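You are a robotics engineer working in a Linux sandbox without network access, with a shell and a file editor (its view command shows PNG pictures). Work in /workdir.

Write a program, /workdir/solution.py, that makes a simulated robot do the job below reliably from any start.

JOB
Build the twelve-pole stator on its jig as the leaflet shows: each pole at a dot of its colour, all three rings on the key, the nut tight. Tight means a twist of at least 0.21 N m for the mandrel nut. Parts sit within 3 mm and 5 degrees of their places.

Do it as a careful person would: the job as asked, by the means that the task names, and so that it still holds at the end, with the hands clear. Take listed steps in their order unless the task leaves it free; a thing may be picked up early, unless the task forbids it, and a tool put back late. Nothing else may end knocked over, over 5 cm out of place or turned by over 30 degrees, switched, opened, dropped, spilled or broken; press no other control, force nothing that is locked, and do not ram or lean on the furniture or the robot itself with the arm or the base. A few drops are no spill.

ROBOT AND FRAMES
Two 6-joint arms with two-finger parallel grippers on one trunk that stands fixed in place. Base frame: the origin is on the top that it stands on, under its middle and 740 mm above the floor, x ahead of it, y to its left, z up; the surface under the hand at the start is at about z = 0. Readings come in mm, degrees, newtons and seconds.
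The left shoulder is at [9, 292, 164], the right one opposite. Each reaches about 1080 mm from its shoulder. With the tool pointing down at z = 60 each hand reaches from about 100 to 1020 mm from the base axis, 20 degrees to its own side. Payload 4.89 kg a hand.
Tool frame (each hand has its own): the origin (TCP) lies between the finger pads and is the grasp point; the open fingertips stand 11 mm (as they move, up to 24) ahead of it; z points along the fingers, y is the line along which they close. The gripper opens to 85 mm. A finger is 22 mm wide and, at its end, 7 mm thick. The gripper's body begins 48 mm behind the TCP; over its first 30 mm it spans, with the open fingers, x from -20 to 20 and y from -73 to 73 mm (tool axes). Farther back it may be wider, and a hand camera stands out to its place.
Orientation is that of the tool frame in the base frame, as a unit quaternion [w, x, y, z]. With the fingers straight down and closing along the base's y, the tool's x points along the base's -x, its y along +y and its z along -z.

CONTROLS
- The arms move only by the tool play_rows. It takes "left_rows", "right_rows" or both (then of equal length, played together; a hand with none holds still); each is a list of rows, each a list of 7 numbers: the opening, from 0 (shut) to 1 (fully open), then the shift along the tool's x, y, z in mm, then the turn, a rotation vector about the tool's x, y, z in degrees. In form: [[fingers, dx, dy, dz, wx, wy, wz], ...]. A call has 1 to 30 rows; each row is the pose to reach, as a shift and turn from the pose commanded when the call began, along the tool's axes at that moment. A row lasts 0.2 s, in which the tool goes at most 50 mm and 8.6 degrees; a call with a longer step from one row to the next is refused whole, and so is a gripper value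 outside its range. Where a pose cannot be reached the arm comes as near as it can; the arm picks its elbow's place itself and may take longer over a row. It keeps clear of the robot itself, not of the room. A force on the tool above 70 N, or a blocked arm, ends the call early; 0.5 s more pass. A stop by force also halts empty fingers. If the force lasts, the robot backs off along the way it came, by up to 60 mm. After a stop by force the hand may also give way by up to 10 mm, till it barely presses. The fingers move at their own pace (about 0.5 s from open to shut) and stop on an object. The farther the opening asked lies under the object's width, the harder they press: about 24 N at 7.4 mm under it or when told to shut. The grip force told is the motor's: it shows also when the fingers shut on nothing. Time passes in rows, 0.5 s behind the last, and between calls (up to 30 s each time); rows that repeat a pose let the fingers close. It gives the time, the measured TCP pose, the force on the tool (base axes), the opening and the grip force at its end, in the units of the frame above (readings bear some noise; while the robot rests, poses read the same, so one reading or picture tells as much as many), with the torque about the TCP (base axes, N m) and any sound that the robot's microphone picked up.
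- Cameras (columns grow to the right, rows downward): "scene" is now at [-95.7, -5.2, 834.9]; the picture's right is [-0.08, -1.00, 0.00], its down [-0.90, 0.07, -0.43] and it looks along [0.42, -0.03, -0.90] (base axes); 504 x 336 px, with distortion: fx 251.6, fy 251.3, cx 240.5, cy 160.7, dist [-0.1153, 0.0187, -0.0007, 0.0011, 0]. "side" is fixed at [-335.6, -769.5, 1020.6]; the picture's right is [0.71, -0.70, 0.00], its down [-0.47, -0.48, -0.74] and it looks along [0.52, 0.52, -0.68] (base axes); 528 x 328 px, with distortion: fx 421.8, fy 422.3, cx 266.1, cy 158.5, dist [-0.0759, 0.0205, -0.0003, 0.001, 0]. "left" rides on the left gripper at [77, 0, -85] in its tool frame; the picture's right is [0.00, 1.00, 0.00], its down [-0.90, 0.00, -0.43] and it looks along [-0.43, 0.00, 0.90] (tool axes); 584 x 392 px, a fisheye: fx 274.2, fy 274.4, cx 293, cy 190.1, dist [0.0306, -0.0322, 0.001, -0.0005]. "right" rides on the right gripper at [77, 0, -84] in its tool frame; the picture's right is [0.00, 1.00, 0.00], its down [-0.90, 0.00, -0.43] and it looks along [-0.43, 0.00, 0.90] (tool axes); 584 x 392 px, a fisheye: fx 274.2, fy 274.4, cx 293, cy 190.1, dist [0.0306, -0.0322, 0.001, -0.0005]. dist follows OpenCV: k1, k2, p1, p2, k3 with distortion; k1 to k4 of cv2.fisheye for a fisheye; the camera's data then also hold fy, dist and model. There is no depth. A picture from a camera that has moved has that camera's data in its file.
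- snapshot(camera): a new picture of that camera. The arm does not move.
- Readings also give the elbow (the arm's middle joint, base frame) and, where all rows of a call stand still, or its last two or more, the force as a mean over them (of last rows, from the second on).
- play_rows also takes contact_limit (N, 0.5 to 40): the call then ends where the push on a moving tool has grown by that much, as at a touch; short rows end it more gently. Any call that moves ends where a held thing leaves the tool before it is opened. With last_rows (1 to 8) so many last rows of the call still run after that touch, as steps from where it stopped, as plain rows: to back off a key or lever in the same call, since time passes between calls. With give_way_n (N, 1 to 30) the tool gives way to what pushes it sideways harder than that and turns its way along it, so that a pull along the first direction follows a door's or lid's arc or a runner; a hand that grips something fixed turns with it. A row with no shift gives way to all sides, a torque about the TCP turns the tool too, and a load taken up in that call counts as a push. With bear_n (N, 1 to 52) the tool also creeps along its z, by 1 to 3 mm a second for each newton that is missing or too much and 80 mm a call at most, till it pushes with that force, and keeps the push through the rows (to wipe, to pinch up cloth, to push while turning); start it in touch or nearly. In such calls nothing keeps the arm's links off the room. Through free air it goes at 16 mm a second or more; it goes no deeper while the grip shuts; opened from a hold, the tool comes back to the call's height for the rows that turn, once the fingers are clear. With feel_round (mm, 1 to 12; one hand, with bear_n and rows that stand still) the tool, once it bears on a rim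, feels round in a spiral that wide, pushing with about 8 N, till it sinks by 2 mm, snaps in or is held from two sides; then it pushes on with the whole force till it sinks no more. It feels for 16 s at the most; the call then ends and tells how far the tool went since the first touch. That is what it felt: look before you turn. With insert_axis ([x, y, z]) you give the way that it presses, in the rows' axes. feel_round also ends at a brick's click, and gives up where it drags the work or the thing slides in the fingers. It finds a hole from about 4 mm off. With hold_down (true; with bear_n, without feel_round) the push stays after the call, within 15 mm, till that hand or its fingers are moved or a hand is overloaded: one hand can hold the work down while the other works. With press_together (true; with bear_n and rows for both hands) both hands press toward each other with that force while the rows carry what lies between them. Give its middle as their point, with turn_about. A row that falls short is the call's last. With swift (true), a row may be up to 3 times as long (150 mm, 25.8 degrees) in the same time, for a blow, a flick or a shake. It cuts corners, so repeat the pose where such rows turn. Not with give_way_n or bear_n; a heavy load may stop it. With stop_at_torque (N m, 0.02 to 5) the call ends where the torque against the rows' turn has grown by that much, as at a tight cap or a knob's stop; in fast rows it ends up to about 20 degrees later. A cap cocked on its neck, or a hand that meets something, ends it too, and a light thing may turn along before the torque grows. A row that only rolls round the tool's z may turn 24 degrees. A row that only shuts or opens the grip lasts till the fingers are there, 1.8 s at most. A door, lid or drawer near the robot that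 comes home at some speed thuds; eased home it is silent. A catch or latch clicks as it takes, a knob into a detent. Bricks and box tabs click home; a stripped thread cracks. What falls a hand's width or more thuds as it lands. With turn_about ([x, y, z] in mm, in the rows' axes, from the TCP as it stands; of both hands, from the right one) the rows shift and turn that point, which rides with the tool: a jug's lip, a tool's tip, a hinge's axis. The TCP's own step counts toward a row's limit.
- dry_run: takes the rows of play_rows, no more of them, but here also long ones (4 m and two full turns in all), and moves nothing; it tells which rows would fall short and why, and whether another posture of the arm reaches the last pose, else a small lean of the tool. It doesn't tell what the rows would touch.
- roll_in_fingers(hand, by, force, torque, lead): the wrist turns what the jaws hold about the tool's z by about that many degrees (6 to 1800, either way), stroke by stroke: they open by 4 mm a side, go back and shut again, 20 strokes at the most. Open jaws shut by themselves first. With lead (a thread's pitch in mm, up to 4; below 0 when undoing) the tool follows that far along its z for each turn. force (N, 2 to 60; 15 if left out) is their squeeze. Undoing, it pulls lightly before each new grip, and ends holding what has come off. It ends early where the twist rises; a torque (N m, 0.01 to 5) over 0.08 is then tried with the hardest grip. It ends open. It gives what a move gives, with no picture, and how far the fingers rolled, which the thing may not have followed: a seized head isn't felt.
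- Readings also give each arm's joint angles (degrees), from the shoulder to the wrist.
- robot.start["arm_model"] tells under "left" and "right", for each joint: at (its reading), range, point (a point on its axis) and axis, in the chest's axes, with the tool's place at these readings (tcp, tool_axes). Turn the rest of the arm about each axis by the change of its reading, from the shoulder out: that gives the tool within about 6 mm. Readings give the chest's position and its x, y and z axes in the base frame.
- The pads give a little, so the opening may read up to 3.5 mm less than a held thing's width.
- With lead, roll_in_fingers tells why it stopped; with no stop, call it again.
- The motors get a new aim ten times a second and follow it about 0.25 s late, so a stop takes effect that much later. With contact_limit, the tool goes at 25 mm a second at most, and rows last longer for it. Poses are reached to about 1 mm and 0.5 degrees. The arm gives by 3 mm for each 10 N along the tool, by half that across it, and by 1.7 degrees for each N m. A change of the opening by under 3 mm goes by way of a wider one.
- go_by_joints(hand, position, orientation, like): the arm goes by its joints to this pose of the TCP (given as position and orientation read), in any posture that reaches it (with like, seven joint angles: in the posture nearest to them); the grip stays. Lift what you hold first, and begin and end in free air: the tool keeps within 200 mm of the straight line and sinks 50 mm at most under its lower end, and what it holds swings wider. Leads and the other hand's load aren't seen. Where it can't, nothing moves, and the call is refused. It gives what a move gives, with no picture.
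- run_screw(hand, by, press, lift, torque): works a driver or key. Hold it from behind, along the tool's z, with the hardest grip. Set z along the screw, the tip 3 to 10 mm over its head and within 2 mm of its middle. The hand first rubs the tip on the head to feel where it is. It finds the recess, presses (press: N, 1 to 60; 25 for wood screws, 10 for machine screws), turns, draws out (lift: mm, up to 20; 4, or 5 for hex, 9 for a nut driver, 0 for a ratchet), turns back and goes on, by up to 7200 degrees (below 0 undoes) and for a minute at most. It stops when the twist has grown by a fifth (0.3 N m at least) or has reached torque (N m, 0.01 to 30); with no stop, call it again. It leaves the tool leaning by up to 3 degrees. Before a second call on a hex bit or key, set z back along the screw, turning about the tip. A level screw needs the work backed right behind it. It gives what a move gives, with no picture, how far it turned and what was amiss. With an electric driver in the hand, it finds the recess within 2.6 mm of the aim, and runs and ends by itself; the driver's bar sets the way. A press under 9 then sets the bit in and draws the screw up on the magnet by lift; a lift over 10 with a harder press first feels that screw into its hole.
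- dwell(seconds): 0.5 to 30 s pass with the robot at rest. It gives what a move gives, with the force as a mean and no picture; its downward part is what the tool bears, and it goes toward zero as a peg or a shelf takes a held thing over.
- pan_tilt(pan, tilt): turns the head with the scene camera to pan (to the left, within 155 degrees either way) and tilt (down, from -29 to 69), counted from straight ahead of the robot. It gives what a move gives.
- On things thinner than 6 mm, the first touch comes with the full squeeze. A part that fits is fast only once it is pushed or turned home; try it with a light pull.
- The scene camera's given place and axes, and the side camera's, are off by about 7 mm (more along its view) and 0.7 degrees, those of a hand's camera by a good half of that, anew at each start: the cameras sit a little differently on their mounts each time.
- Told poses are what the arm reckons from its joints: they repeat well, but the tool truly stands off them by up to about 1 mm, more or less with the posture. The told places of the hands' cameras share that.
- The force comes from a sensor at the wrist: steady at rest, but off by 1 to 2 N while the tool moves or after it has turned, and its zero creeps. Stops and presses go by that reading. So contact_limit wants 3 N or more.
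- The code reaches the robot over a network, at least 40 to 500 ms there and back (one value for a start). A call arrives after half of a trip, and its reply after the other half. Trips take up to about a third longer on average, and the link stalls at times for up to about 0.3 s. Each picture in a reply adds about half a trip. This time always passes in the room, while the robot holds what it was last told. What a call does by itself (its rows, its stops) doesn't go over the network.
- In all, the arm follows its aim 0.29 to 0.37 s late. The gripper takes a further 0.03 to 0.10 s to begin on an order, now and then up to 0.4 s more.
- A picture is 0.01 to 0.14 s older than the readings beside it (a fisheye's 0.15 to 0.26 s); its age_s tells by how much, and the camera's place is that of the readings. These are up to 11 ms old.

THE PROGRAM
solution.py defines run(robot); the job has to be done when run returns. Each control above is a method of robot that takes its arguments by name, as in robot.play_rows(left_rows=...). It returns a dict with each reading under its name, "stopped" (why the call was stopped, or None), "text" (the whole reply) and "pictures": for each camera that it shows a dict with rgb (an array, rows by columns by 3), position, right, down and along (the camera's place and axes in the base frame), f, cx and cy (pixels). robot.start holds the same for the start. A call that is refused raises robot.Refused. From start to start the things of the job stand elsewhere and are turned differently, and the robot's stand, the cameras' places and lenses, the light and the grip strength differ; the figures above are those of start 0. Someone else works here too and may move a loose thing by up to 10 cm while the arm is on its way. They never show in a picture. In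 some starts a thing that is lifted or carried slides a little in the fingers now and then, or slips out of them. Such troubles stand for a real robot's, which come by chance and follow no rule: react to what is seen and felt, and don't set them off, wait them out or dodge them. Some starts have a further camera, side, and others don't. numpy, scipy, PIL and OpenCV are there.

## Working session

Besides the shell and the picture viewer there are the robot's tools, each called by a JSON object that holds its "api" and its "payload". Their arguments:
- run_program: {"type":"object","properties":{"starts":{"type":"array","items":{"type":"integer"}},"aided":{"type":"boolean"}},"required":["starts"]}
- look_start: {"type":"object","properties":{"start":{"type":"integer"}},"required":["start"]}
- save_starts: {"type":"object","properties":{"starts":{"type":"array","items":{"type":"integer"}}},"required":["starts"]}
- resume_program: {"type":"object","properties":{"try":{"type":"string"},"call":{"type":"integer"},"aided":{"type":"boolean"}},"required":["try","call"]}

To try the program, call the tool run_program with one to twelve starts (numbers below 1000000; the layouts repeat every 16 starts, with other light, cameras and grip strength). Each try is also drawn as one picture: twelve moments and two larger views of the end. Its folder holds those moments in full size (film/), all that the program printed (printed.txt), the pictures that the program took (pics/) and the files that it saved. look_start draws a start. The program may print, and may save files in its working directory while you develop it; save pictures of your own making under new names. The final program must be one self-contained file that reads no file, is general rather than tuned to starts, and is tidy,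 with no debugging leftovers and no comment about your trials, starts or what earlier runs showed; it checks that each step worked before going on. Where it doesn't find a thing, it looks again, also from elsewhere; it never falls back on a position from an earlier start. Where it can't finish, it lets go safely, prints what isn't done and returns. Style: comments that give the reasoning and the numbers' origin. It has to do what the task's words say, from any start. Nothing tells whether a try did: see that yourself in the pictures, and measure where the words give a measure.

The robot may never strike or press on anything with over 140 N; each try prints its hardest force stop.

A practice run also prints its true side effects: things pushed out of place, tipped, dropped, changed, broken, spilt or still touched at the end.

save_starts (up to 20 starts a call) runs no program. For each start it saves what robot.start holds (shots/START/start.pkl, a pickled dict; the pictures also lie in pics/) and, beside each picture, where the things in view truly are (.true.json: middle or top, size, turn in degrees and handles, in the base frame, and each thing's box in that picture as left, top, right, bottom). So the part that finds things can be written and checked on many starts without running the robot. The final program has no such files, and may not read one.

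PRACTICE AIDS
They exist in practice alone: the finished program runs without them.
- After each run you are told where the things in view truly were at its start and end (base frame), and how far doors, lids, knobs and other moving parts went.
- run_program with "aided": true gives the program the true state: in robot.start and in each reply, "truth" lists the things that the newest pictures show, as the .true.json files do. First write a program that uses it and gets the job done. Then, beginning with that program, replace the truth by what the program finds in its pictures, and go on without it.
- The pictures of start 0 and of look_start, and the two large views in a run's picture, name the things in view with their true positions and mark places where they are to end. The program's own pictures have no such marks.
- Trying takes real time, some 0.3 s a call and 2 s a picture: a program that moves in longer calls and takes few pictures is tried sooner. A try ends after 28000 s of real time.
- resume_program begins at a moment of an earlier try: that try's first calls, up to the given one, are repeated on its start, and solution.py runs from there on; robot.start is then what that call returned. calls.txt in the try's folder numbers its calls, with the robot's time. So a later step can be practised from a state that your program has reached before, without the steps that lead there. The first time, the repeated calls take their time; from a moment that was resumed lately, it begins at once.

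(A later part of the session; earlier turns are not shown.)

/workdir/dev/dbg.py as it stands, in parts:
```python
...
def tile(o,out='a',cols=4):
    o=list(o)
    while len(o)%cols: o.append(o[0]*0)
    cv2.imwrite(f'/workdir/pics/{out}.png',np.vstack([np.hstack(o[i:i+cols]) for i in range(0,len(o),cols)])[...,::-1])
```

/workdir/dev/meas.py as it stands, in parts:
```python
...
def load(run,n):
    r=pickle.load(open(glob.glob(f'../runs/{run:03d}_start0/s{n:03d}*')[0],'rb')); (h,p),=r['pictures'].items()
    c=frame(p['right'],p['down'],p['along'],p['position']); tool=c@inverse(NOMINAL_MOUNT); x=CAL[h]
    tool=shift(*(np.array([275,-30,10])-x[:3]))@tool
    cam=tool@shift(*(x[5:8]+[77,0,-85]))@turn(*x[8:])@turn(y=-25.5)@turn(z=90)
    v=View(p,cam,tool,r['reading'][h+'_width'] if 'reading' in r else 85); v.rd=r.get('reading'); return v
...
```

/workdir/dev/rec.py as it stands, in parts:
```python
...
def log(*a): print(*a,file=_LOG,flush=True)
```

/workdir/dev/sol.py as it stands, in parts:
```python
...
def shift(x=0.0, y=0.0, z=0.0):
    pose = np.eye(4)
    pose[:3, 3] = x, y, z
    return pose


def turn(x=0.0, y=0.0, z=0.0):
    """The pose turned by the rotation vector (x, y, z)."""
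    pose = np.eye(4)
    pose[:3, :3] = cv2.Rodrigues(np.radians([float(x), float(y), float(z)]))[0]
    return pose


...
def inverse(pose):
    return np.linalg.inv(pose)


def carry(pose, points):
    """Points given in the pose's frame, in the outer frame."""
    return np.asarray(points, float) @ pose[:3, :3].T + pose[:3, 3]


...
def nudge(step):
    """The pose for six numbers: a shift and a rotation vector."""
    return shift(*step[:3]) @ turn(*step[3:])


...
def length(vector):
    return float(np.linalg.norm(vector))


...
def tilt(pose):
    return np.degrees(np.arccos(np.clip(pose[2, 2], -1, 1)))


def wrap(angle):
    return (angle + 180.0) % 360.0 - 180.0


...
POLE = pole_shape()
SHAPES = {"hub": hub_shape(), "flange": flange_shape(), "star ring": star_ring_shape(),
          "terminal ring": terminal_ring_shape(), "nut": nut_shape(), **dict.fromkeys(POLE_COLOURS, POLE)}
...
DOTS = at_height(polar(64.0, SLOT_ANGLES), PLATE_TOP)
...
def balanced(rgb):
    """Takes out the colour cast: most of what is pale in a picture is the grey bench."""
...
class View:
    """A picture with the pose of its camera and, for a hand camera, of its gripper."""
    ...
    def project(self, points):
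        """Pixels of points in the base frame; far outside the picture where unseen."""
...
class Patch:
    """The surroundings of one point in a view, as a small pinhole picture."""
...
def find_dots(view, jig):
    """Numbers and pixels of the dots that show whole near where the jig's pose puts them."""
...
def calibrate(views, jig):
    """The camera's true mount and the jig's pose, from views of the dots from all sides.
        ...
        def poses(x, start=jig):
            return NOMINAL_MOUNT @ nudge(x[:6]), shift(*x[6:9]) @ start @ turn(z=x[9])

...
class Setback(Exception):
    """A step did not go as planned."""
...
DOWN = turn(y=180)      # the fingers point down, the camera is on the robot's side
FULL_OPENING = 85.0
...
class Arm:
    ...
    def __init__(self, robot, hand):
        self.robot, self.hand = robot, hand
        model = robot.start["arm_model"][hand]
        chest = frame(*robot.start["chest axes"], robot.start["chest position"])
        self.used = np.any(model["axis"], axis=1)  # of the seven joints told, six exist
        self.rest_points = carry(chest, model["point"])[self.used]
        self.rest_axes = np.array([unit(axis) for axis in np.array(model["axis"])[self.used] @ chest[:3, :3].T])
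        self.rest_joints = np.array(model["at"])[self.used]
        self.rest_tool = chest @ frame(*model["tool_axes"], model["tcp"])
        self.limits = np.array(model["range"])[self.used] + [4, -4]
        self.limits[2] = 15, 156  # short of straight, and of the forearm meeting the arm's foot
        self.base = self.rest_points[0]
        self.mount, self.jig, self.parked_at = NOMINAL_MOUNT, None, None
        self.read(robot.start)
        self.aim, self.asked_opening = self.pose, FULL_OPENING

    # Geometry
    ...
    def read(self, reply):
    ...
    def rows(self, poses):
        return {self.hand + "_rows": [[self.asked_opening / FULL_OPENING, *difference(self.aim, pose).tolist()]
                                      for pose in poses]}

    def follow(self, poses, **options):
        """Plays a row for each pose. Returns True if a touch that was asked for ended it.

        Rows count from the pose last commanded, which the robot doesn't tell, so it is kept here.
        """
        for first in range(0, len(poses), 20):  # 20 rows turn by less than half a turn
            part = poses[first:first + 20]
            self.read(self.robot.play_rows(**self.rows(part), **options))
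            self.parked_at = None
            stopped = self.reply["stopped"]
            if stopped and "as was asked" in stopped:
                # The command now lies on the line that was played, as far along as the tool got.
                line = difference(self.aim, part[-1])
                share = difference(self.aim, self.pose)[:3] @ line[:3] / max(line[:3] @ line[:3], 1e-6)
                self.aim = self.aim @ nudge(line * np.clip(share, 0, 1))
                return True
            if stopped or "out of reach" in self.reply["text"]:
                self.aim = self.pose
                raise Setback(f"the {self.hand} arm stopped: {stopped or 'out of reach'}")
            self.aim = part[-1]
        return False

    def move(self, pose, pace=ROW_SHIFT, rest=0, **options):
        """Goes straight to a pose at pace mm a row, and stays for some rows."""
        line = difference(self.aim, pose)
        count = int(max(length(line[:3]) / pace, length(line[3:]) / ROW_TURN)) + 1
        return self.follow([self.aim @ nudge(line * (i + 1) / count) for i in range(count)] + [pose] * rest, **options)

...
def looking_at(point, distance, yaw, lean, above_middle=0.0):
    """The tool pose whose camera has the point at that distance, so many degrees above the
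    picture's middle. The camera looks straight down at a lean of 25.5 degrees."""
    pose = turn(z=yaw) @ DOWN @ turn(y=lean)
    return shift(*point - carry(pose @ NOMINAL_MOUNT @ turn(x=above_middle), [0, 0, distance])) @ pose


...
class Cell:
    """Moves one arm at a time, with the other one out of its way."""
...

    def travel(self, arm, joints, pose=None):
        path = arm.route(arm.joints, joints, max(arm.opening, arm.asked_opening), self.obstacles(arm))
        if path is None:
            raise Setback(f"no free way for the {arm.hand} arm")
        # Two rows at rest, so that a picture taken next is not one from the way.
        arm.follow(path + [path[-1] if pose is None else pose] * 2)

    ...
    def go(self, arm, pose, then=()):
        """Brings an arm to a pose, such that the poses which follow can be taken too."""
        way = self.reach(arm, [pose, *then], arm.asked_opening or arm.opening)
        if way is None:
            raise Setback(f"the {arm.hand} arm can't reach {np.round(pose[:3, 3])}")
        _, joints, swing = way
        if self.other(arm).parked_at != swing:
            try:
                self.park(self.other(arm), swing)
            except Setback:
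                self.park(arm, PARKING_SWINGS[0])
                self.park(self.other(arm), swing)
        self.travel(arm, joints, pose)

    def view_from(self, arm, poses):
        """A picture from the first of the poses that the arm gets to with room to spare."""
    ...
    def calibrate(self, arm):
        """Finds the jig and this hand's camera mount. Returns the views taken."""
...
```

```bash
cd /workdir/dev; cat mk.sh rec.py t1.py dbg.py tl.py; cat ../lt.py; ls ../runs ../runs/005*
```

```text
#!/bin/sh
cd /workdir/dev; cat src/*.py > sol.py

# ---- dev only
import pickle as _pk, time as _time
np.set_printoptions(precision=2,suppress=True,linewidth=170)
_N=[0]; TAG=['']
def _save(v,robot_truth=None):
    d=dict(v.__dict__); d['rgb']=v.raw; del d['raw']; d['truth']=robot_truth
    _pk.dump(d,open(f'v{_N[0]:03d}_{TAG[0]}.pkl','wb')); _N[0]+=1
_vi=View.__init__
def _vi2(self,picture,*a,**k): _vi(self,picture,*a,**k); self.raw=np.asarray(picture['rgb'],np.uint8)
View.__init__=_vi2
_look=Arm.look
def _look2(self):
    v=_look(self); v.hand=self.hand; v.n=_N[0]; _save(v,self.reply.get('truth')); return v
Arm.look=_look2
_LOG=open('log.txt','w')
def log(*a): print(*a,file=_LOG,flush=True)
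def run(robot):
    c=Cell(robot); log('leaflet',c.leaflet[:3,3],heading(c.leaflet))
    truth=robot.start['truth']
    for arm in c.arms:
        TAG[0]='cal'; t=_time.process_time()
        c.calibrate(arm); log(arm.hand,difference(NOMINAL_MOUNT,arm.mount),arm.jig[:3,3],heading(arm.jig),_time.process_time()-t)
        _pk.dump((arm.mount,arm.jig),open(f'mount_{arm.hand}.pkl','wb'))
        s=np.sign(arm.base[1]); TAG[0]='survey'
        for x,y,yaws in ((420,300,(0,-30)),(430,60,(0,)),(230,200,(0,-40,40)),(90,-120,(-90,-60,-120)),(170,-330,(-90,-60,-120))):
            v=c.view_from(arm,[looking_at(np.array([x,y*s,0]),d,yaw*s,lean,12) for d in (330,400) for lean in (10,0,-10) for yaw in yaws])
            log('survey',x,y,v and v.tool[:3,3],c.other(arm).parked_at)
        TAG[0]='close'
        for t in truth:
            p=np.array(t['centre']); own=c.arms[int(p[1]<-30)]
            who=own if length((p-own.base)[:2])>270 else c.other(own)
            if who is not arm: continue
            base=np.degrees(np.arctan2(*(p-arm.base)[1::-1]))
            v=c.view_from(arm,[looking_at(p,d,base+yaw,lean,10) for d in (160,210,280) for lean in (0,-12,-25) for yaw in (0,45,-45,90,-90)])
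            log('close',t['name'],p,v and v.tool[:3,3],c.other(arm).parked_at)
    arm=c.arms[1]; T=shift(275,-30,180)@DOWN; c.go(arm,T)
    for d in (.2,.2,.2,.2,-.2,-.2,-.2,-.2,1,-1):
        arm.move(shift(d,d,d)@arm.aim,rest=1); log(arm.aim[:3,3]-T[:3,3],difference(arm.aim,arm.pose))
from sol import *
import pickle,glob,time,sys,os
np.set_printoptions(precision=2,suppress=True,linewidth=170)
def overlay(shape,pose,view,px=400,text='',r=1.15):
    m=carry(pose,shape.middle); p=Patch(view,m,px,2*r*shape.radius/px)
    f=shape.tone[shape.draw(inverse(p.camera)@pose,p.focal,px)]
    e=(f!=np.roll(f,1,0))|(f!=np.roll(f,1,1))
    im=(255*(np.clip(p.rgb,0,255)/255)**.7); im[e]=im[e]*.4+np.array([0,255,255])*.6
    g=np.isfinite(p.gripper); im[(g!=np.roll(g,1,0))|(g!=np.roll(g,1,1))]=(255,0,255)
    im=im.astype(np.uint8); cv2.putText(im,text,(3,14),0,.45,(255,255,255),3); cv2.putText(im,text,(3,14),0,.45,(160,0,0),1); return im
def tile(o,out='a',cols=4):
    o=list(o)
    while len(o)%cols: o.append(o[0]*0)
    cv2.imwrite(f'/workdir/pics/{out}.png',np.vstack([np.hstack(o[i:i+cols]) for i in range(0,len(o),cols)])[...,::-1])
from dbg import *
class R: pass
for s in range(16):
    r=R(); r.start=pickle.load(open(f'../shots/{s}/start.pkl','rb')); c=Cell(r); print(s,c.leaflet[:2,3],heading(c.leaflet).round(),end=' | ')
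    t=time.time()
    for a in c.arms:
        p=a.route(a.joints,parked(10.),85,c.obstacles(a)); print(p and len(p),end=' ')
        w=c.reach(a,[looking_at(np.array([300,0,0]),380,0,15)],85); print(w[0],w[2],end=' ')
    print(round(time.time()-t,2))
for a in c.arms: print([round(a.room(parked(s),85,c.obstacles(a,10.))) for s in PARKING_SWINGS],a.chain(parked(10.))[0][:3,3])
import json,glob,pickle
for s in range(16):
    th={}
    for f in glob.glob(f'shots/{s}/pics/*.true.json'):
        for t in json.load(open(f))['things']:
            th[(t['name'],tuple(t.get('centre',t.get('top',[]))))]=t
    st=pickle.load(open(f'shots/{s}/start.pkl','rb'))
    print('==',s,list(st['pictures']),st['left_position'],st['right_position'],st['head pan, tilt'],st['chest position'],st['pictures']['scene']['position'],st['pictures']['left']['f'],st['pictures']['left']['rgb'].shape,st['pictures']['left']['model'],st['pictures']['scene']['rgb'].shape,st['pictures']['scene']['f'])
    print('; '.join(f"{k[0]} {[int(x) for x in k[1]]} y{int(t['yaw'])}"+(f" T{t['tilt']}" if t['tilt'] else '') for k,t in sorted(th.items())))
../runs:
002_start0
003_start0
003_start5
004_start0
005_start9

../runs/005_start9:
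calls.txt
film
film.png
log.txt
mount_left.pkl
mount_right.pkl
pics
printed.txt
solution.py
v000_cal.pkl
v001_cal.pkl
v002_cal.pkl
v003_cal.pkl
v004_cal.pkl
v005_cal.pkl
v006_survey.pkl
v007_survey.pkl
v008_survey.pkl
v009_survey.pkl
v010_survey.pkl
v011_close.pkl
v012_close.pkl
v013_close.pkl
v014_close.pkl
v015_close.pkl
v016_close.pkl
v017_close.pkl
v018_close.pkl
v019_close.pkl
v020_cal.pkl
v021_cal.pkl
v022_cal.pkl
v023_cal.pkl
v024_cal.pkl
v025_cal.pkl
v026_survey.pkl
v027_survey.pkl
v028_survey.pkl
v029_survey.pkl
v030_survey.pkl
v031_close.pkl
v032_close.pkl
v033_close.pkl
v034_close.pkl
v035_close.pkl
v036_close.pkl
v037_close.pkl
```

View /workdir/start0/pics/000_scene.png

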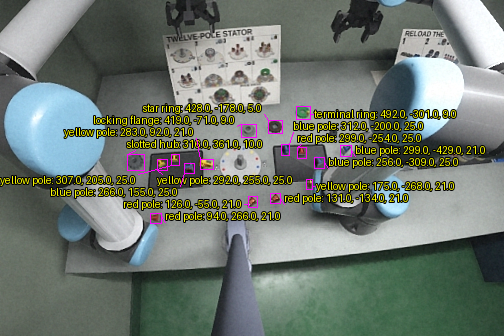

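```bash
cd /workdir; cat runs/005_start9/log.txt; tail -15 runs/005_start9/calls.txt | cut -c1-400; cat runs/005_start9/printed.txt | head -20
```

```text
leaflet [542. -68.   5.] 6.000000000000001
left [ 0.36 -2.82  6.69 -0.38  0.2  -0.15] [274.27 -29.61  -0.07] -179.99779980937356 1.121207107
survey 420 300 [460.2 300.1 231.2] 10.0
survey 430 60 [470.7  60.1 231.4] 10.0
survey 230 200 [270.7 199.8 231.3] 10.0
survey 90 -120 [  90.4 -161.6  231.1] 35.0
survey 170 -330 [ 170.8 -371.3  232. ] 35.0
close slotted hub [393.   3.  10.] [414.7 -23.8  78.7] 35.0
close yellow pole [371. 338.  21.] [404.1 328.9  89.5] 35.0
close blue pole [310. 178.  25.] [334.3 154.3  93.9] 35.0
close yellow pole [417. 127.  25.] [443.3 104.8  94.1] 35.0
close blue pole [  68. -285.   21.] [  68.5 -287.    98.1] 75.0
close red pole [351. 110.  25.] [375.5  84.5  94. ] 75.0
close yellow pole [401. 187.  25.] [429.8 167.   94. ] 75.0
close blue pole [ 271. -324.   25.] [ 280.4 -357.    93.5] 75.0
close yellow pole [ 122. -255.   21.] [ 125.1 -289.2   89.9] 75.0
right [-3.76 -0.22 -1.82 -0.07  0.18 -0.05] [274.69 -30.13   0.1 ] 179.89373660316568 1.209864553
survey 420 300 [ 460.9 -299.7  232.2] 10.0
survey 430 60 [470.3 -59.8 232.6] 10.0
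survey 230 200 [ 270.7 -199.8  232.4] 10.0
survey 90 -120 [ 89.9 160.9 232.4] 35.0
survey 170 -330 [170.  370.4 232.2] 35.0
close red pole [ 289. -253.   25.] [ 315.9 -232.4   94.5] 35.0
close red pole [ 180. -167.   22.] [ 194.4 -135.2   90.9] 35.0
close red pole [124. 318.  21.] [122.2 319.4  98.4] 75.0
close blue pole [ 307. -203.   25.] [ 330.4 -180.9   93.3] 75.0
close locking flange [160. 220.   9.] [164.  254.   78.2] 75.0
close star ring [ 450. -108.    5.] [475.  -88.1  72.6] 75.0
close terminal ring [ 477. -249.    9.] [ 506.4 -237.3   76.2] 75.0
[0.2 0.2 0.2] [ 1.9  -0.8   1.3  -0.11  0.34  0.11]
[0.4 0.4 0.4] [ 1.2  -1.    0.6  -0.11  0.34  0.11]
[0.6 0.6 0.6] [ 1.3   0.    0.8  -0.11  0.34  0.11]
[0.8 0.8 0.8] [ 1.5  -0.3   1.   -0.11  0.34  0.11]
[0.6 0.6 0.6] [ 1.3  -0.1   0.8  -0.11  0.34  0.11]
[0.4 0.4 0.4] [ 1.1   0.1   0.6  -0.11  0.34  0.11]
[0.2 0.2 0.2] [ 0.9  -0.6   0.6  -0.11  0.34  0.11]
[0. 0. 0.] [ 2.   -0.5   0.3  -0.11  0.34  0.11]
[1. 1. 1.] [ 1.8  -0.2   1.4  -0.11  0.34  0.11]
[0. 0. 0.] [ 1.7  -0.5   0.4  -0.11  0.34  0.11]
90 200.7 s play_rows
91 200.9 s snapshot
92 204.2 s play_rows
93 204.5 s snapshot
94 208.0 s play_rows
95 209.2 s play_rows
96 210.5 s play_rows
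97 211.7 s play_rows
98 212.9 s play_rows
99 214.1 s play_rows
100 215.3 s play_rows
101 216.5 s play_rows
102 217.7 s play_rows
103 218.9 s play_rows
104 220.2 s play_rows
the left arm stopped: out of reach
the right arm stopped: out of reach
```

```bash
cd /workdir; python3 - <<'E'
import json,glob,pickle
for s in range(16):
    th={}
    for f in glob.glob(f'shots/{s}/pics/*.true.json'):
        for t in json.load(open(f))['things']:
            th[(t['name'],tuple(t.get('centre',t.get('top',[]))))]=t
    print(s,len(th),'; '.join(f"{k[0][:3]} {int(k[1][0])},{int(k[1][1])},{int(k[1][2])}"+(f" T{t['tilt']}" if t['tilt'] else '') for k,t in sorted(th.items())))
E
```

```text
0 16 blu 256,-309,25; blu 266,155,25; blu 299,-429,21; blu 312,-200,25; loc 419,-71,9; red 94,266,21; red 126,-55,21; red 131,-134,21; red 299,-254,25; slo 316,361,10; sta 428,-178,5; ter 492,-301,9; yel 175,-268,21; yel 283,92,21 T56; yel 292,255,25; yel 307,205,25
1 16 blu 175,-253,21; blu 276,215,25; blu 346,-218,25; blu 353,-341,25; loc 459,190,9; red 53,104,21; red 131,154,21; red 213,-95,22 T5; red 333,-302,25; slo 378,34,10; sta 374,-77,5; ter 458,-195,9; yel 174,-13,21; yel 286,-295,25; yel 350,270,25; yel 367,211,25
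2 16 blu 78,-177,21; blu 190,236,25; blu 257,-327,25; blu 302,-78,21; loc 365,244,9; red -19,230,21; red 154,-109,21; red 197,136,25; red 257,-265,25; slo 351,36,10; sta 391,-102,5; ter 380,-242,9; yel 54,-250,21; yel 163,337,21; yel 249,128,25; yel 249,224,25
3 16 blu 107,-249,21; blu 256,211,25; blu 281,-181,25; blu 342,-439,21; loc 458,257,9; red 132,110,21; red 155,211,21; red 157,-153,21; red 307,-265,25; slo 385,-37,10; sta 434,-195,5; ter 414,-299,9; yel 75,-181,21; yel 316,296,25; yel 338,153,25; yel 344,215,25
4 16 blu 66,55,21; blu 229,-298,25; blu 292,-339,25; blu 306,-113,22 T5; loc 417,191,9; red 67,-78,21; red 180,65,21; red 233,276,25; red 318,-213,25; slo 402,-102,10; sta 390,-196,5; ter 420,-275,9; yel 194,-77,21; yel 233,-227,25; yel 246,215,25; yel 298,244,25
5 16 blu 154,111,21; blu 276,-425,21; blu 307,-203,25; blu 367,-330,21; loc 410,260,9; red 257,-243,25; red 261,247,25; red 337,63,21; red 387,-217,21; slo 449,155,10; sta 370,-75,5; ter 456,-300,9; yel 242,366,21; yel 247,-305,25; yel 307,143,25; yel 321,190,25
6 16 blu 142,-219,21; blu 297,-312,25; blu 312,229,25; blu 397,-71,21; loc 475,-75,9; red 45,150,21; red 148,14,21; red 172,-40,21; red 307,-265,25; slo 427,29,10; sta 449,-162,5; ter 421,-283,9; yel 239,-265,25; yel 325,84,21; yel 356,214,25; yel 391,329,22 T10
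7 16 blu 55,175,21; blu 235,-321,25; blu 315,-355,25; blu 361,-204,25; loc 406,-16,9; red 135,83,21; red 245,375,21; red 268,-201,25; red 329,-288,25; slo 481,298,10; sta 462,-131,5; ter 458,-249,9; yel 255,-243,25; yel 311,216,25; yel 324,120,25; yel 371,363,21
8 16 blu 67,-260,21; blu 233,289,25; blu 272,-291,25; blu 282,-174,25; loc 506,249,9; red 83,168,21; red 170,140,21; red 239,-153,25; red 307,-215,25; slo 122,53,10; sta 420,-133,5; ter 452,-235,9; yel 119,-216,21; yel 330,340,25; yel 342,281,25; yel 398,6,21
9 16 blu 68,-285,21; blu 271,-324,25; blu 307,-203,25; blu 310,178,25; loc 160,220,9; red 124,318,21; red 180,-167,22 T10; red 289,-253,25; red 351,110,25; slo 393,3,10; sta 450,-108,5; ter 477,-249,9; yel 122,-255,21; yel 371,338,21; yel 401,187,25; yel 417,127,25
10 16 blu 249,-175,25; blu 317,261,25; blu 356,-417,21; blu 417,-370,21; loc 420,29,9; red 173,219,21; red 199,-145,25; red 257,-232,25; red 357,157,21; slo 133,37,10; sta 459,-133,5; ter 559,-204,9; yel 185,-206,25; yel 337,86,21; yel 364,340,25; yel 382,281,25
11 16 blu 57,85,21; blu 262,-360,21; blu 338,-256,21; blu 428,-357,21; loc 404,83,9; red 130,-65,21; red 175,-157,25; red 196,-220,25; red 210,300,25; slo 424,235,10; sta 456,-74,5; ter 447,-282,9; yel 148,-214,25; yel 299,147,25; yel 299,286,25; yel 316,214,25
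12 16 blu 135,204,21; blu 239,-327,25; blu 307,-327,25; blu 372,-179,21; loc 428,185,9; red 120,45,21; red 152,-69,21; red 157,252,21; red 301,-283,25; slo 399,46,10; sta 389,-78,5; ter 453,-225,9; yel 221,-231,25; yel 258,177,25; yel 291,271,25; yel 322,50,21
13 16 blu 2,-230,21; blu 210,254,25; blu 255,-317,25; blu 283,-130,21; loc 97,-2,9; red 104,-160,21; red 105,192,21; red 190,140,25; red 280,-224,25; slo 372,79,10; sta 380,-110,5; ter 364,-216,9; yel 180,-211,25; yel 258,247,25; yel 286,180,25; yel 348,328,21
14 16 blu 59,117,21; blu 256,-318,25; blu 298,-415,21; blu 346,-89,21; loc 170,-62,9; red 128,149,21; red 159,-214,25; red 256,273,25; red 264,-272,25; slo 417,-82,10; sta 476,-186,5; ter 432,-297,9; yel 171,-282,25; yel 307,205,25; yel 345,323,21; yel 405,49,21
15 16 blu 160,173,21; blu 216,-279,25; blu 285,-274,25; blu 287,-144,25; loc 448,22,9; red 106,17,21; red 253,180,25; red 291,-220,25; red 379,316,21; slo 392,147,10; sta 410,-136,5; ter 414,-244,9; yel 40,-157,21; yel 307,193,25; yel 307,255,25; yel 433,292,21
```

```bash
cd /workdir/dev; ls ../runs/005_start9/pics | head -6; python3 - <<'E'
from dbg import *
import json
js=sorted(glob.glob('../runs/005_start9/pics/*.json'))
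js=[j for j in js if 'true' not in j]
vs=sorted(glob.glob('../runs/005_start9/v*.pkl'))
print(len(js),len(vs)); print(js[:6]); print(open(js[5]).read())
for j,v in zip(js[len(js)-len(vs):],vs):
    d=pickle.load(open(v,'rb')); p=json.load(open(j))
    print(os.path.basename(j),carry(inverse(d['tool']),p['position']))
E
```

```text
000_left.json
000_left.png
000_right.json
000_right.png
000_scene.json
000_scene.png
42 38
['../runs/005_start9/pics/000_left.json', '../runs/005_start9/pics/000_right.json', '../runs/005_start9/pics/000_scene.json', '../runs/005_start9/pics/000_side.json', '../runs/005_start9/pics/004_left.json', '../runs/005_start9/pics/007_left.json']
{"position": [274.0, -113.5, 224.6], "right": [-1.0, 0.0007, 0.0005], "down": [0.0008, 0.9039, 0.4278], "along": [-0.0002, 0.4277, -0.9039], "f": 274.2, "cx": 293.0, "cy": 190.1, "fy": 274.4, "dist": [0.0306, -0.0322, 0.001, -0.0005], "model": "fisheye", "age_s": 0.251}
004_left.json [ 77.11  -0.87 -84.11]
007_left.json [ 77.76   0.39 -84.26]
009_left.json [ 77.37  -0.78 -83.96]
012_left.json [ 76.97  -1.01 -84.3 ]
015_left.json [ 75.79  -0.16 -84.39]
017_left.json [ 76.23   0.59 -84.64]
022_left.json [ 77.31  -0.69 -84.09]
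025_left.json [ 77.27  -0.98 -84.47]
027_left.json [ 77.09  -0.66 -84.39]
031_left.json [ 76.44  -0.51 -84.62]
034_left.json [ 75.95  -0.4  -84.71]
036_left.json [ 76.82  -0.79 -84.27]
039_left.json [ 77.13  -0.81 -84.03]
041_left.json [ 76.94  -0.84 -84.27]
044_left.json [ 76.98  -0.72 -84.14]
050_left.json [ 76.09  -0.35 -84.22]
054_left.json [ 76.59  -0.86 -84.23]
056_left.json [ 76.48  -0.65 -84.42]
060_left.json [ 76.07  -0.37 -84.39]
062_left.json [ 76.16  -0.47 -84.28]
068_right.json [ 76.53  -0.46 -84.31]
071_right.json [ 76.48   0.55 -84.64]
073_right.json [ 76.66  -0.28 -84.81]
076_right.json [ 77.01  -0.62 -84.53]
078_right.json [ 77.16  -0.43 -84.98]
081_right.json [ 77.13   0.13 -84.88]
085_right.json [ 76.47  -0.4  -84.45]
087_right.json [ 76.34  -0.69 -84.64]
089_right.json [ 76.46  -0.19 -84.33]
093_right.json [ 77.52  -0.3  -84.4 ]
095_right.json [ 77.05  -0.29 -84.59]
099_right.json [ 76.91  -0.37 -84.54]
101_right.json [ 77.01  -0.53 -84.73]
106_right.json [ 77.08  -0.04 -84.95]
110_right.json [ 76.98  -0.28 -84.52]
113_right.json [ 77.23  -0.62 -84.66]
116_right.json [ 76.93  -0.2  -84.58]
118_right.json [ 76.91  -0.24 -84.71]
```

```bash
cd /workdir/dev; cat > t2.py <<'E'
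def run(robot):
    c=Cell(robot); arm=c.arms[1]
    TAG[0]='cal'; c.calibrate(arm); TAG[0]='step'
    T=looking_at(carry(arm.jig,[0,0,10]),190,0,10,5); c.go(arm,T)
    def report(tag):
        p=robot.snapshot(camera=arm.hand)['pictures'][arm.hand]
        v=View(p,T@arm.mount,T,85); n,px=find_dots(v,arm.jig)
        def f(x):
            v.camera=shift(*x)@T@arm.mount
            return (v.project(carry(arm.jig,DOTS[n]))-px).ravel()
        r=least_squares(f,np.zeros(3))
        log(tag,'aim',arm.aim[:3,3]-T[:3,3],'read',arm.pose[:3,3]-T[:3,3],'pic',np.array(p['position'])-carry(T,[77,-.4,-84.5]),'seen',r.x,len(n),arm.joints)
    report('0')
    for d in (.2,.2,.2,.2,-.2,-.2,-.2,-.2,1,-1):
        arm.move(shift(d,d,d)@arm.aim,rest=1); report('step')
    for i in range(3):
        arm.read(robot.dwell(seconds=1)); report('dwell')
    for i in range(3):
        arm.follow([arm.aim]); report('still')
    for d in ((30,0,0),(-30,0,0),(0,30,0),(0,-30,0),(0,0,30)):
        arm.move(shift(*d)@T); arm.move(T); report(f'from{d}')
        arm.read(robot.dwell(seconds=1)); report('dwell')
    q=Rotation.from_matrix(T[:3,:3]).as_quat()
    for i in range(2):
        arm.move(shift(3,3,3)@T)
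        r=robot.go_by_joints(hand=arm.hand,position=T[:3,3].tolist(),orientation=[q[3],*q[:3]],like=arm.reply[arm.hand+'_joint angles']); arm.read(r); arm.aim=T; log(r['text'][:300]); report('joints')
        arm.follow([arm.aim]); report('still')
    r=robot.dry_run(**arm.rows([shift(0,0,10)@T,shift(900,0,0)@T])); log({k:v for k,v in r.items() if k not in('truth','pictures')})
    r=robot.dry_run(**arm.rows([shift(0,0,10)@T])); log({k:v for k,v in r.items() if k not in('truth','pictures')})
E
sh mk.sh; cat sol.py rec.py t2.py > ../solution.py
```

```text
(no output)
```

{"api": "run_program", "payload": {"starts": [9], "aided": true}}

```text
start 9: the program ran to its end; ended at 99 s after 85 calls; force stops 0; side effects: none; picture: runs/006_start9/film.png
truly, at the start (base frame, mm): slotted hub middle [393.0, 3.0, 10.0], turned 144.0 degrees; red pole middle [289.0, -253.0, 25.0], turned -65.0 degrees; yellow pole middle [371.0, 338.0, 21.0], turned 65.0 degrees; blue pole middle [310.0, 178.0, 25.0], turned 67.0 degrees; red pole middle [180.0, -167.0, 22.0], turned -56.0 degrees; yellow pole middle [417.0, 127.0, 25.0], turned -165.0 degrees; blue pole middle [68.0, -285.0, 21.0], turned 131.0 degrees; red pole middle [351.0, 110.0, 25.0], turned -165.0 degrees; yellow pole middle [401.0, 187.0, 25.0], turned -165.0 degrees; blue pole middle [271.0, -324.0, 25.0], turned -130.0 degrees; red pole middle [124.0, 318.0, 21.0], turned -96.0 degrees; yellow pole middle [122.0, -255.0, 21.0], turned 11.0 degrees; blue pole middle [307.0, -203.0, 25.0], turned 180.0 degrees; locking flange middle [160.0, 220.0, 9.0], turned 7.0 degrees; star ring middle [450.0, -108.0, 5.0], turned -147.0 degrees; terminal ring middle [477.0, -249.0, 9.0], turned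 108.0 degrees
truly, at the end (base frame, mm): slotted hub middle [393.0, 3.0, 10.0], turned 144.0 degrees; red pole middle [289.0, -253.0, 25.0], turned -65.0 degrees; yellow pole middle [371.0, 338.0, 21.0], turned 65.0 degrees; blue pole middle [310.0, 178.0, 25.0], turned 67.0 degrees; red pole middle [180.0, -167.0, 22.0], turned -56.0 degrees; yellow pole middle [417.0, 127.0, 25.0], turned -165.0 degrees; blue pole middle [68.0, -285.0, 21.0], turned 131.0 degrees; red pole middle [351.0, 110.0, 25.0], turned -165.0 degrees; yellow pole middle [401.0, 187.0, 25.0], turned -165.0 degrees; blue pole middle [271.0, -324.0, 25.0], turned -130.0 degrees; red pole middle [124.0, 318.0, 21.0], turned -96.0 degrees; yellow pole middle [122.0, -255.0, 21.0], turned 11.0 degrees; blue pole middle [307.0, -203.0, 25.0], turned 180.0 degrees; locking flange middle [160.0, 220.0, 9.0], turned 7.0 degrees; star ring middle [450.0, -108.0, 5.0], turned -147.0 degrees; terminal ring middle [477.0, -249.0, 9.0], turned 108.0 degrees
```

```bash
cd /workdir; cat runs/006_start9/log.txt
```

```text
0 aim [0. 0. 0.] read [0.   0.64 0.09] pic [0.46 0.64 0.1 ] seen [0.04 0.47 0.02] 12 [ 37.9   6.7 119.9 118.7  83.9  37.5]
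step aim [0.2 0.2 0.2] read [0.1  0.64 0.19] pic [0.56 0.64 0.1 ] seen [0.08 0.48 0.07] 12 [ 37.9   6.7 119.9 118.7  83.9  37.5]
step aim [0.4 0.4 0.4] read [0.1  0.64 0.19] pic [0.56 0.64 0.1 ] seen [0.08 0.49 0.08] 12 [ 37.9   6.7 119.9 118.7  83.9  37.5]
step aim [0.6 0.6 0.6] read [1.1  0.44 0.09] pic [1.36 0.64 0.2 ] seen [1.08 0.53 0.01] 12 [ 37.9   6.8 119.8 118.7  83.9  37.5]
step aim [0.8 0.8 0.8] read [0.9  1.64 0.99] pic [1.56 1.74 1.  ] seen [0.98 1.53 1.  ] 12 [ 38.    6.8 119.6 118.5  83.9  37.6]
step aim [0.6 0.6 0.6] read [0.9  1.54 0.99] pic [1.56 1.74 1.1 ] seen [0.99 1.54 1.01] 12 [ 38.    6.8 119.6 118.5  83.9  37.6]
step aim [0.4 0.4 0.4] read [ 1.1   0.34 -0.01] pic [1.36 0.54 0.1 ] seen [ 1.05  0.53 -0.01] 12 [ 37.9   6.8 119.8 118.7  83.9  37.5]
step aim [0.2 0.2 0.2] read [ 0.    0.34 -0.01] pic [0.66 0.64 0.1 ] seen [ 0.    0.48 -0.04] 12 [ 37.9   6.7 119.9 118.8  83.9  37.6]
step aim [0. 0. 0.] read [ 0.    0.34 -0.01] pic [0.66 0.64 0.1 ] seen [ 0.01  0.47 -0.07] 12 [ 37.9   6.7 119.9 118.8  83.9  37.6]
step aim [1. 1. 1.] read [1.   1.34 1.09] pic [1.86 1.54 1.  ] seen [1.1  1.43 0.96] 12 [ 38.    6.8 119.6 118.5  83.9  37.6]
step aim [0. 0. 0.] read [0.1  0.14 0.09] pic [0.56 0.34 0.2 ] seen [ 0.15  0.33 -0.  ] 12 [ 37.9   6.7 119.9 118.7  83.9  37.5]
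dwell aim [0. 0. 0.] read [0.1  0.14 0.09] pic [0.56 0.34 0.2 ] seen [ 0.13  0.33 -0.04] 12 [ 37.9   6.7 119.9 118.7  83.9  37.5]
dwell aim [0. 0. 0.] read [ 0.1   0.14 -0.01] pic [0.56 0.34 0.2 ] seen [ 0.14  0.33 -0.03] 12 [ 37.9   6.7 119.9 118.7  83.9  37.5]
dwell aim [0. 0. 0.] read [ 0.1   0.14 -0.01] pic [0.56 0.34 0.2 ] seen [ 0.14  0.33 -0.04] 12 [ 37.9   6.7 119.9 118.7  83.9  37.5]
still aim [0. 0. 0.] read [0.1  0.14 0.09] pic [0.56 0.34 0.2 ] seen [ 0.14  0.33 -0.04] 12 [ 37.9   6.7 119.9 118.7  83.9  37.5]
still aim [0. 0. 0.] read [0.1  0.14 0.09] pic [0.56 0.34 0.2 ] seen [ 0.13  0.33 -0.05] 12 [ 37.9   6.7 119.9 118.7  83.9  37.5]
still aim [0. 0. 0.] read [0.1  0.14 0.09] pic [0.56 0.34 0.2 ] seen [ 0.14  0.33 -0.03] 12 [ 37.9   6.7 119.9 118.7  83.9  37.5]
from(30, 0, 0) aim [0. 0. 0.] read [ 0.    0.44 -0.21] pic [0.66 0.44 0.1 ] seen [ 0.24  0.36 -0.15] 12 [ 38.    6.7 120.  118.9  84.   37.6]
dwell aim [0. 0. 0.] read [ 0.4   0.44 -0.21] pic [0.86 0.44 0.1 ] seen [ 0.42  0.43 -0.18] 12 [ 37.9   6.7 119.9 118.8  83.9  37.5]
from(-30, 0, 0) aim [0. 0. 0.] read [ 0.    0.34 -0.01] pic [0.36 0.54 0.2 ] seen [-0.36  0.44 -0.17] 12 [ 37.9   6.7 119.9 118.6  83.9  37.5]
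dwell aim [0. 0. 0.] read [-0.1   0.34  0.09] pic [0.26 0.54 0.2 ] seen [-0.2   0.53 -0.03] 12 [ 38.    6.7 119.9 118.8  83.9  37.6]
from(0, 30, 0) aim [ 0.  0. -0.] read [0.2  0.44 0.09] pic [0.46 0.44 0.2 ] seen [0.   0.62 0.03] 12 [ 37.9   6.6 120.  118.9  83.8  37.5]
dwell aim [ 0.  0. -0.] read [0.2  0.64 0.09] pic [0.46 0.54 0.2 ] seen [ 0.06  0.52 -0.01] 12 [ 37.9   6.7 119.9 118.7  83.9  37.5]
from(0, -30, 0) aim [ 0.  0. -0.] read [-0.5   0.64 -0.11] pic [0.06 0.84 0.  ] seen [-0.44  0.29 -0.18] 12 [ 38.1   6.8 119.9 118.6  84.   37.7]
dwell aim [ 0.  0. -0.] read [-0.4   0.64 -0.11] pic [0.06 0.64 0.1 ] seen [-0.34  0.6  -0.17] 12 [ 38.    6.7 120.  118.8  83.9  37.6]
from(0, 0, 30) aim [ 0.  0. -0.] read [ 0.   -0.36 -0.31] pic [ 0.46 -0.06  0.  ] seen [-0.23 -0.28 -0.44] 12 [ 37.9   6.7 120.  118.7  83.9  37.5]
dwell aim [ 0.  0. -0.] read [ 0.1  -0.26 -0.01] pic [ 0.46 -0.06  0.1 ] seen [-0.02 -0.11 -0.13] 12 [ 37.9   6.6 120.  118.8  83.9  37.5]
t: 93.1
left_position: [338.9, 234.7, 678.6]
left_orientation: [0.002, 0.088, 0.996, 0.0]
left_wrist_force: [-1.0, -0.3, 0.3]
left_moment: [0.04, -0.14, 0.01]
left_width: 85.2
left_grasp_force: 0.0
left_joint angles: [10.0, -0.5, 0.0, 32.9, 32.6, 90.0, -0.1]
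left_elbow: [55.0, 414.0, 589.0]
right_po
joints aim [0. 0. 0.] read [ 0.   -0.26  0.09] pic [0.56 0.04 0.2 ] seen [ 0.06 -0.02 -0.04] 12 [ 37.9   6.6 120.  118.8  83.9  37.5]
still aim [0. 0. 0.] read [ 0.   -0.16  0.09] pic [0.56 0.14 0.2 ] seen [ 0.16  0.08 -0.03] 12 [ 37.9   6.7 120.  118.7  83.9  37.5]
t: 96.9
left_position: [338.9, 234.7, 678.6]
left_orientation: [0.002, 0.088, 0.996, 0.0]
left_wrist_force: [-1.2, -0.3, 0.4]
left_moment: [0.04, -0.18, 0.0]
left_width: 85.2
left_grasp_force: 0.1
left_joint angles: [10.0, -0.5, 0.0, 32.9, 32.6, 90.0, -0.1]
left_elbow: [55.0, 414.0, 589.0]
right_pos
joints aim [0. 0. 0.] read [ 0.3  -0.06  0.09] pic [0.56 0.04 0.3 ] seen [ 0.06 -0.    0.06] 12 [ 37.9   6.6 120.  118.7  83.9  37.5]
still aim [0. 0. 0.] read [0.3  0.04 0.09] pic [0.56 0.14 0.3 ] seen [0.14 0.09 0.04] 12 [ 37.9   6.7 120.  118.7  83.9  37.5]
{'stopped': None, 'text': 'right hand would fall short: row 2 (row 2: joint 3 at its end (1 is at the shoulder); short by 368.0 mm and 0.0 degrees; no clear posture reaches the last pose from here)', 'right hand would fall short': 'row 2 (row 2: joint 3 at its end (1 is at the shoulder); short by 368.0 mm and 0.0 degrees; no clear posture reaches the last pose from here)'}
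{'stopped': None, 'text': 'every row is in reach', 'every row is in reach': ''}
```

```bash
cd /workdir/dev
cat >> dbg.py <<'E'
def load_views(run):
    folder=glob.glob(f'/workdir/runs/{run}*')[0]; out=[]
    for f in sorted(glob.glob(folder+'/v*.pkl')):
        d=pickle.load(open(f,'rb')); v=View.__new__(View); v.__dict__.update(d); v.raw=d['rgb']; v.rgb=balanced(d['rgb'].astype(np.float32))
        v.tag=os.path.basename(f)[5:-4]; v.n=int(os.path.basename(f)[1:4])
        m=f'{folder}/mount_{v.hand}.pkl'
        if os.path.exists(m):
            mount,v.jig=pickle.load(open(m,'rb'))
            if v.tag=='cal': v.camera=v.tool@mount
        out.append(v)
    return out
def true_pose(t):
    name={'slotted hub':'hub','locking flange':'flange'}.get(t['name'],t['name'].replace(' pole',''))
    s=SHAPES[name]; h={'terminal ring':18,'star ring':10,'flange':18}.get(name,s.height)
    P=shift(*t['centre'])@turn(z=t['yaw']+(0 if s is POLE else 90))@shift(1 if s is POLE else 0,0,-h/2)
    return name,P
E
python3 - <<'E'
from dbg import *
vs=load_views('005')
tile([v.raw for v in vs if v.tag=='survey'][4:10],'a',3)
E
```

```text
(no output)
```

View /workdir/pics/a.png

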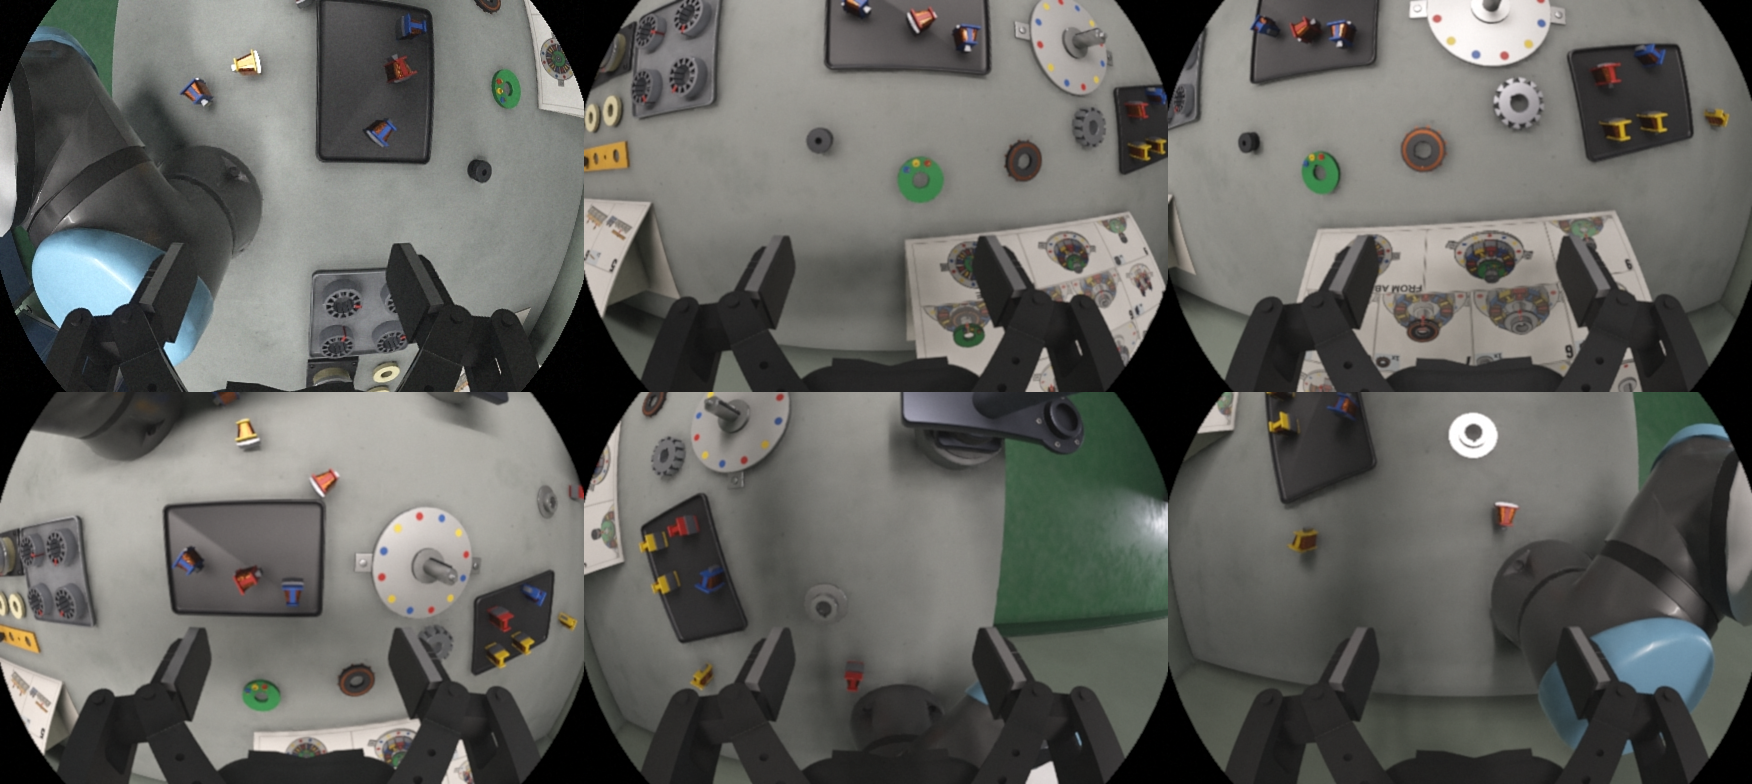

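```bash
cd /workdir/dev; python3 - <<'E'
from dbg import *
vs=load_views('005'); truth=pickle.load(open('../shots/9/start.pkl','rb')).get('truth')
o=[]
for v in vs:
    if v.tag!='close': continue
    t=min(v.truth,key=lambda t:length(v.project(np.array(t['centre']))-[293,142]))
    name,P=true_pose(t); s=SHAPES[name]
    p=Patch(v,carry(P,s.middle),330,2.3*s.radius/330); o.append((255*(np.clip(p.rgb,0,255)/255)**.8).astype(np.uint8))
tile([o[i] for i in (0,13,14,15,1,2,3,4,5,9,10,11)],'a',4)
E
```

```text
(no output)
```

View /workdir/pics/a.png

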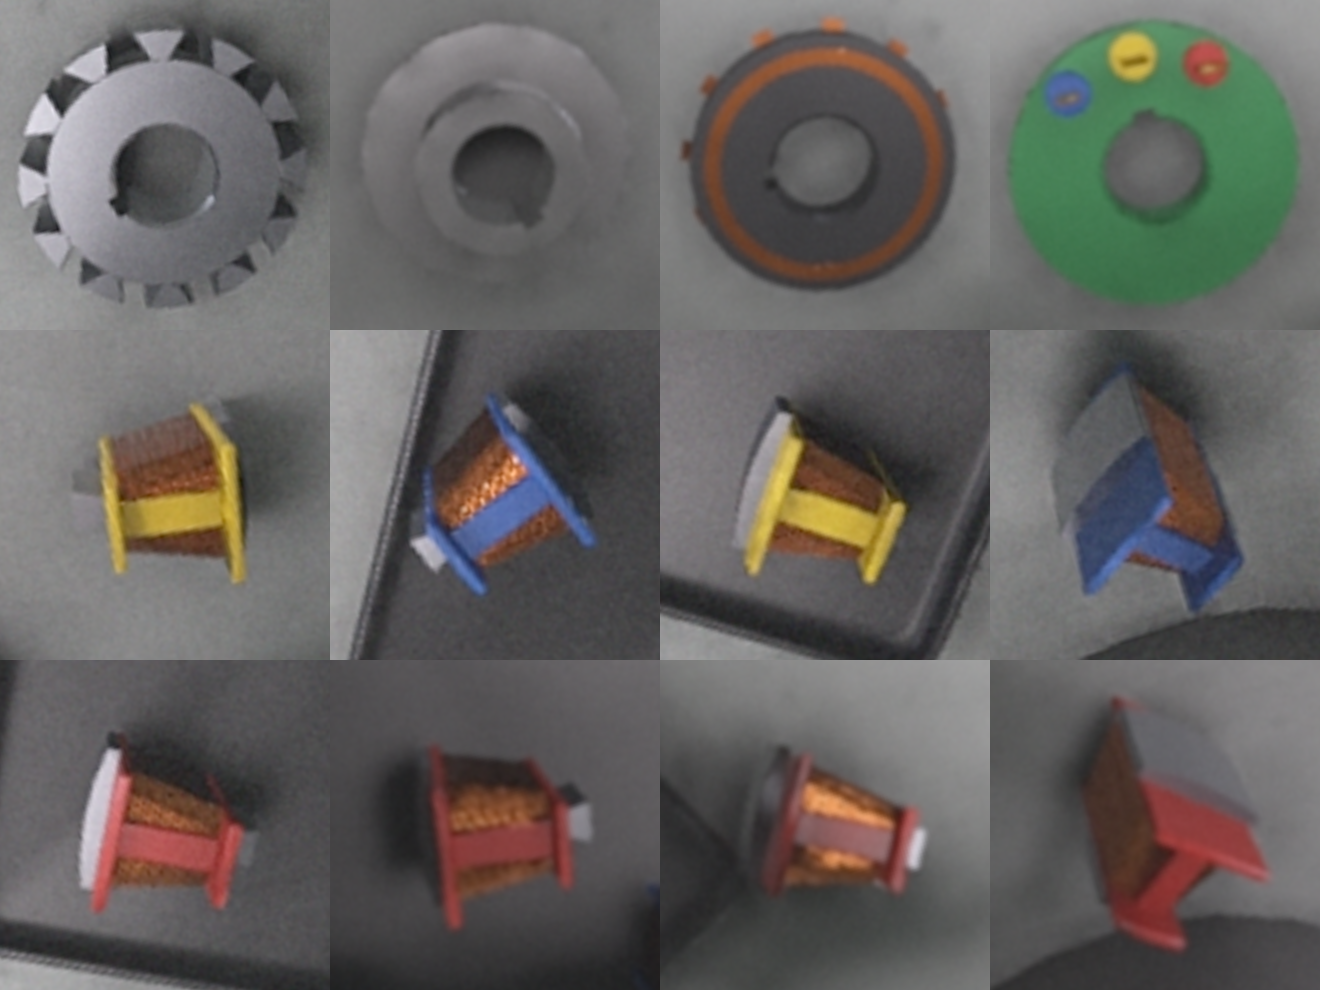

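```bash
cd /workdir/dev; python3 - <<'E'
import re
p='src/f_arm.py'; s=open(p).read()
s=s.replace("self.aim, self.asked_opening = self.pose, FULL_OPENING\n","self.aim, self.aim_is_sure, self.asked_opening = self.pose, False, FULL_OPENING\n")
s=s.replace("""                self.aim = self.aim @ nudge(line * np.clip(share, 0, 1))
                return True""","""                self.aim, self.aim_is_sure = self.aim @ nudge(line * np.clip(share, 0, 1)), False
                return True""")
s=s.replace("""                self.aim = self.pose
                raise""","""                self.aim, self.aim_is_sure = self.pose, False
                raise""")
s=s.replace('''    def move(self, pose''','''    def confirm(self, poses):
        """Asks the robot too, which keeps a wider berth of itself than the model here does."""
        picks = np.unique(np.linspace(0, len(poses) - 1, 30).astype(int))
        answer = self.robot.dry_run(**self.rows([poses[i] for i in picks]))["text"]
        if "fall short" in answer:
            raise Setback(answer[:160])

    def renew_aim(self):
        """After a stop the commanded pose is known only roughly; a move by joints sets it anew."""
        if not self.aim_is_sure:
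            x, y, z, w = Rotation.from_matrix(self.aim[:3, :3]).as_quat().tolist()
            self.read(self.robot.go_by_joints(hand=self.hand, position=self.aim[:3, 3].tolist(), orientation=[w, x, y, z],
                                              like=self.reply[self.hand + "_joint angles"]))
            self.aim_is_sure = not self.reply["stopped"]

    def move(self, pose''')
open(p,'w').write(s)
p='src/g_cell.py'; s=open(p).read()
s=s.replace("def travel(self, arm, joints, pose=None):","def travel(self, arm, joints, pose=None, then=()):")
s=s.replace("""        # Two rows at rest,""","""        arm.confirm(path + list(then))
        # Two rows at rest,""")
s=s.replace("""        self.travel(arm, joints, pose)
""","""        self.travel(arm, joints, pose, then)
        arm.renew_aim()
""")
open(p,'w').write(s)
p='t1.py'; s=open(p).read()
s=s[:s.index("    arm=c.arms[1]; T=")]
s=s.replace("            v=c.view_from(arm,[looking_at(p,d","            TAG[0]='close'; arm.asked_opening=85; v=c.view_from(arm,[looking_at(p,d")
s+='''            TAG[0]='hover'; pole='pole' in t['name']; arm.asked_opening=50 if pole else 80
            yaws=sorted([t['yaw']+90,t['yaw']-90],key=lambda y:abs(wrap(y-base)))
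            v=c.view_from(arm,[shift(p[0],p[1],100 if pole else 75)@turn(z=y)@DOWN@turn(y=lean) for lean in (0,-15,15) for y in yaws])
            log('hover',v and v.tool[:3,3],v and tilt(v.tool))
'''
open(p,'w').write(s)
E
sh mk.sh; cat sol.py rec.py t1.py > ../solution.py
```

```text
(no output)
```

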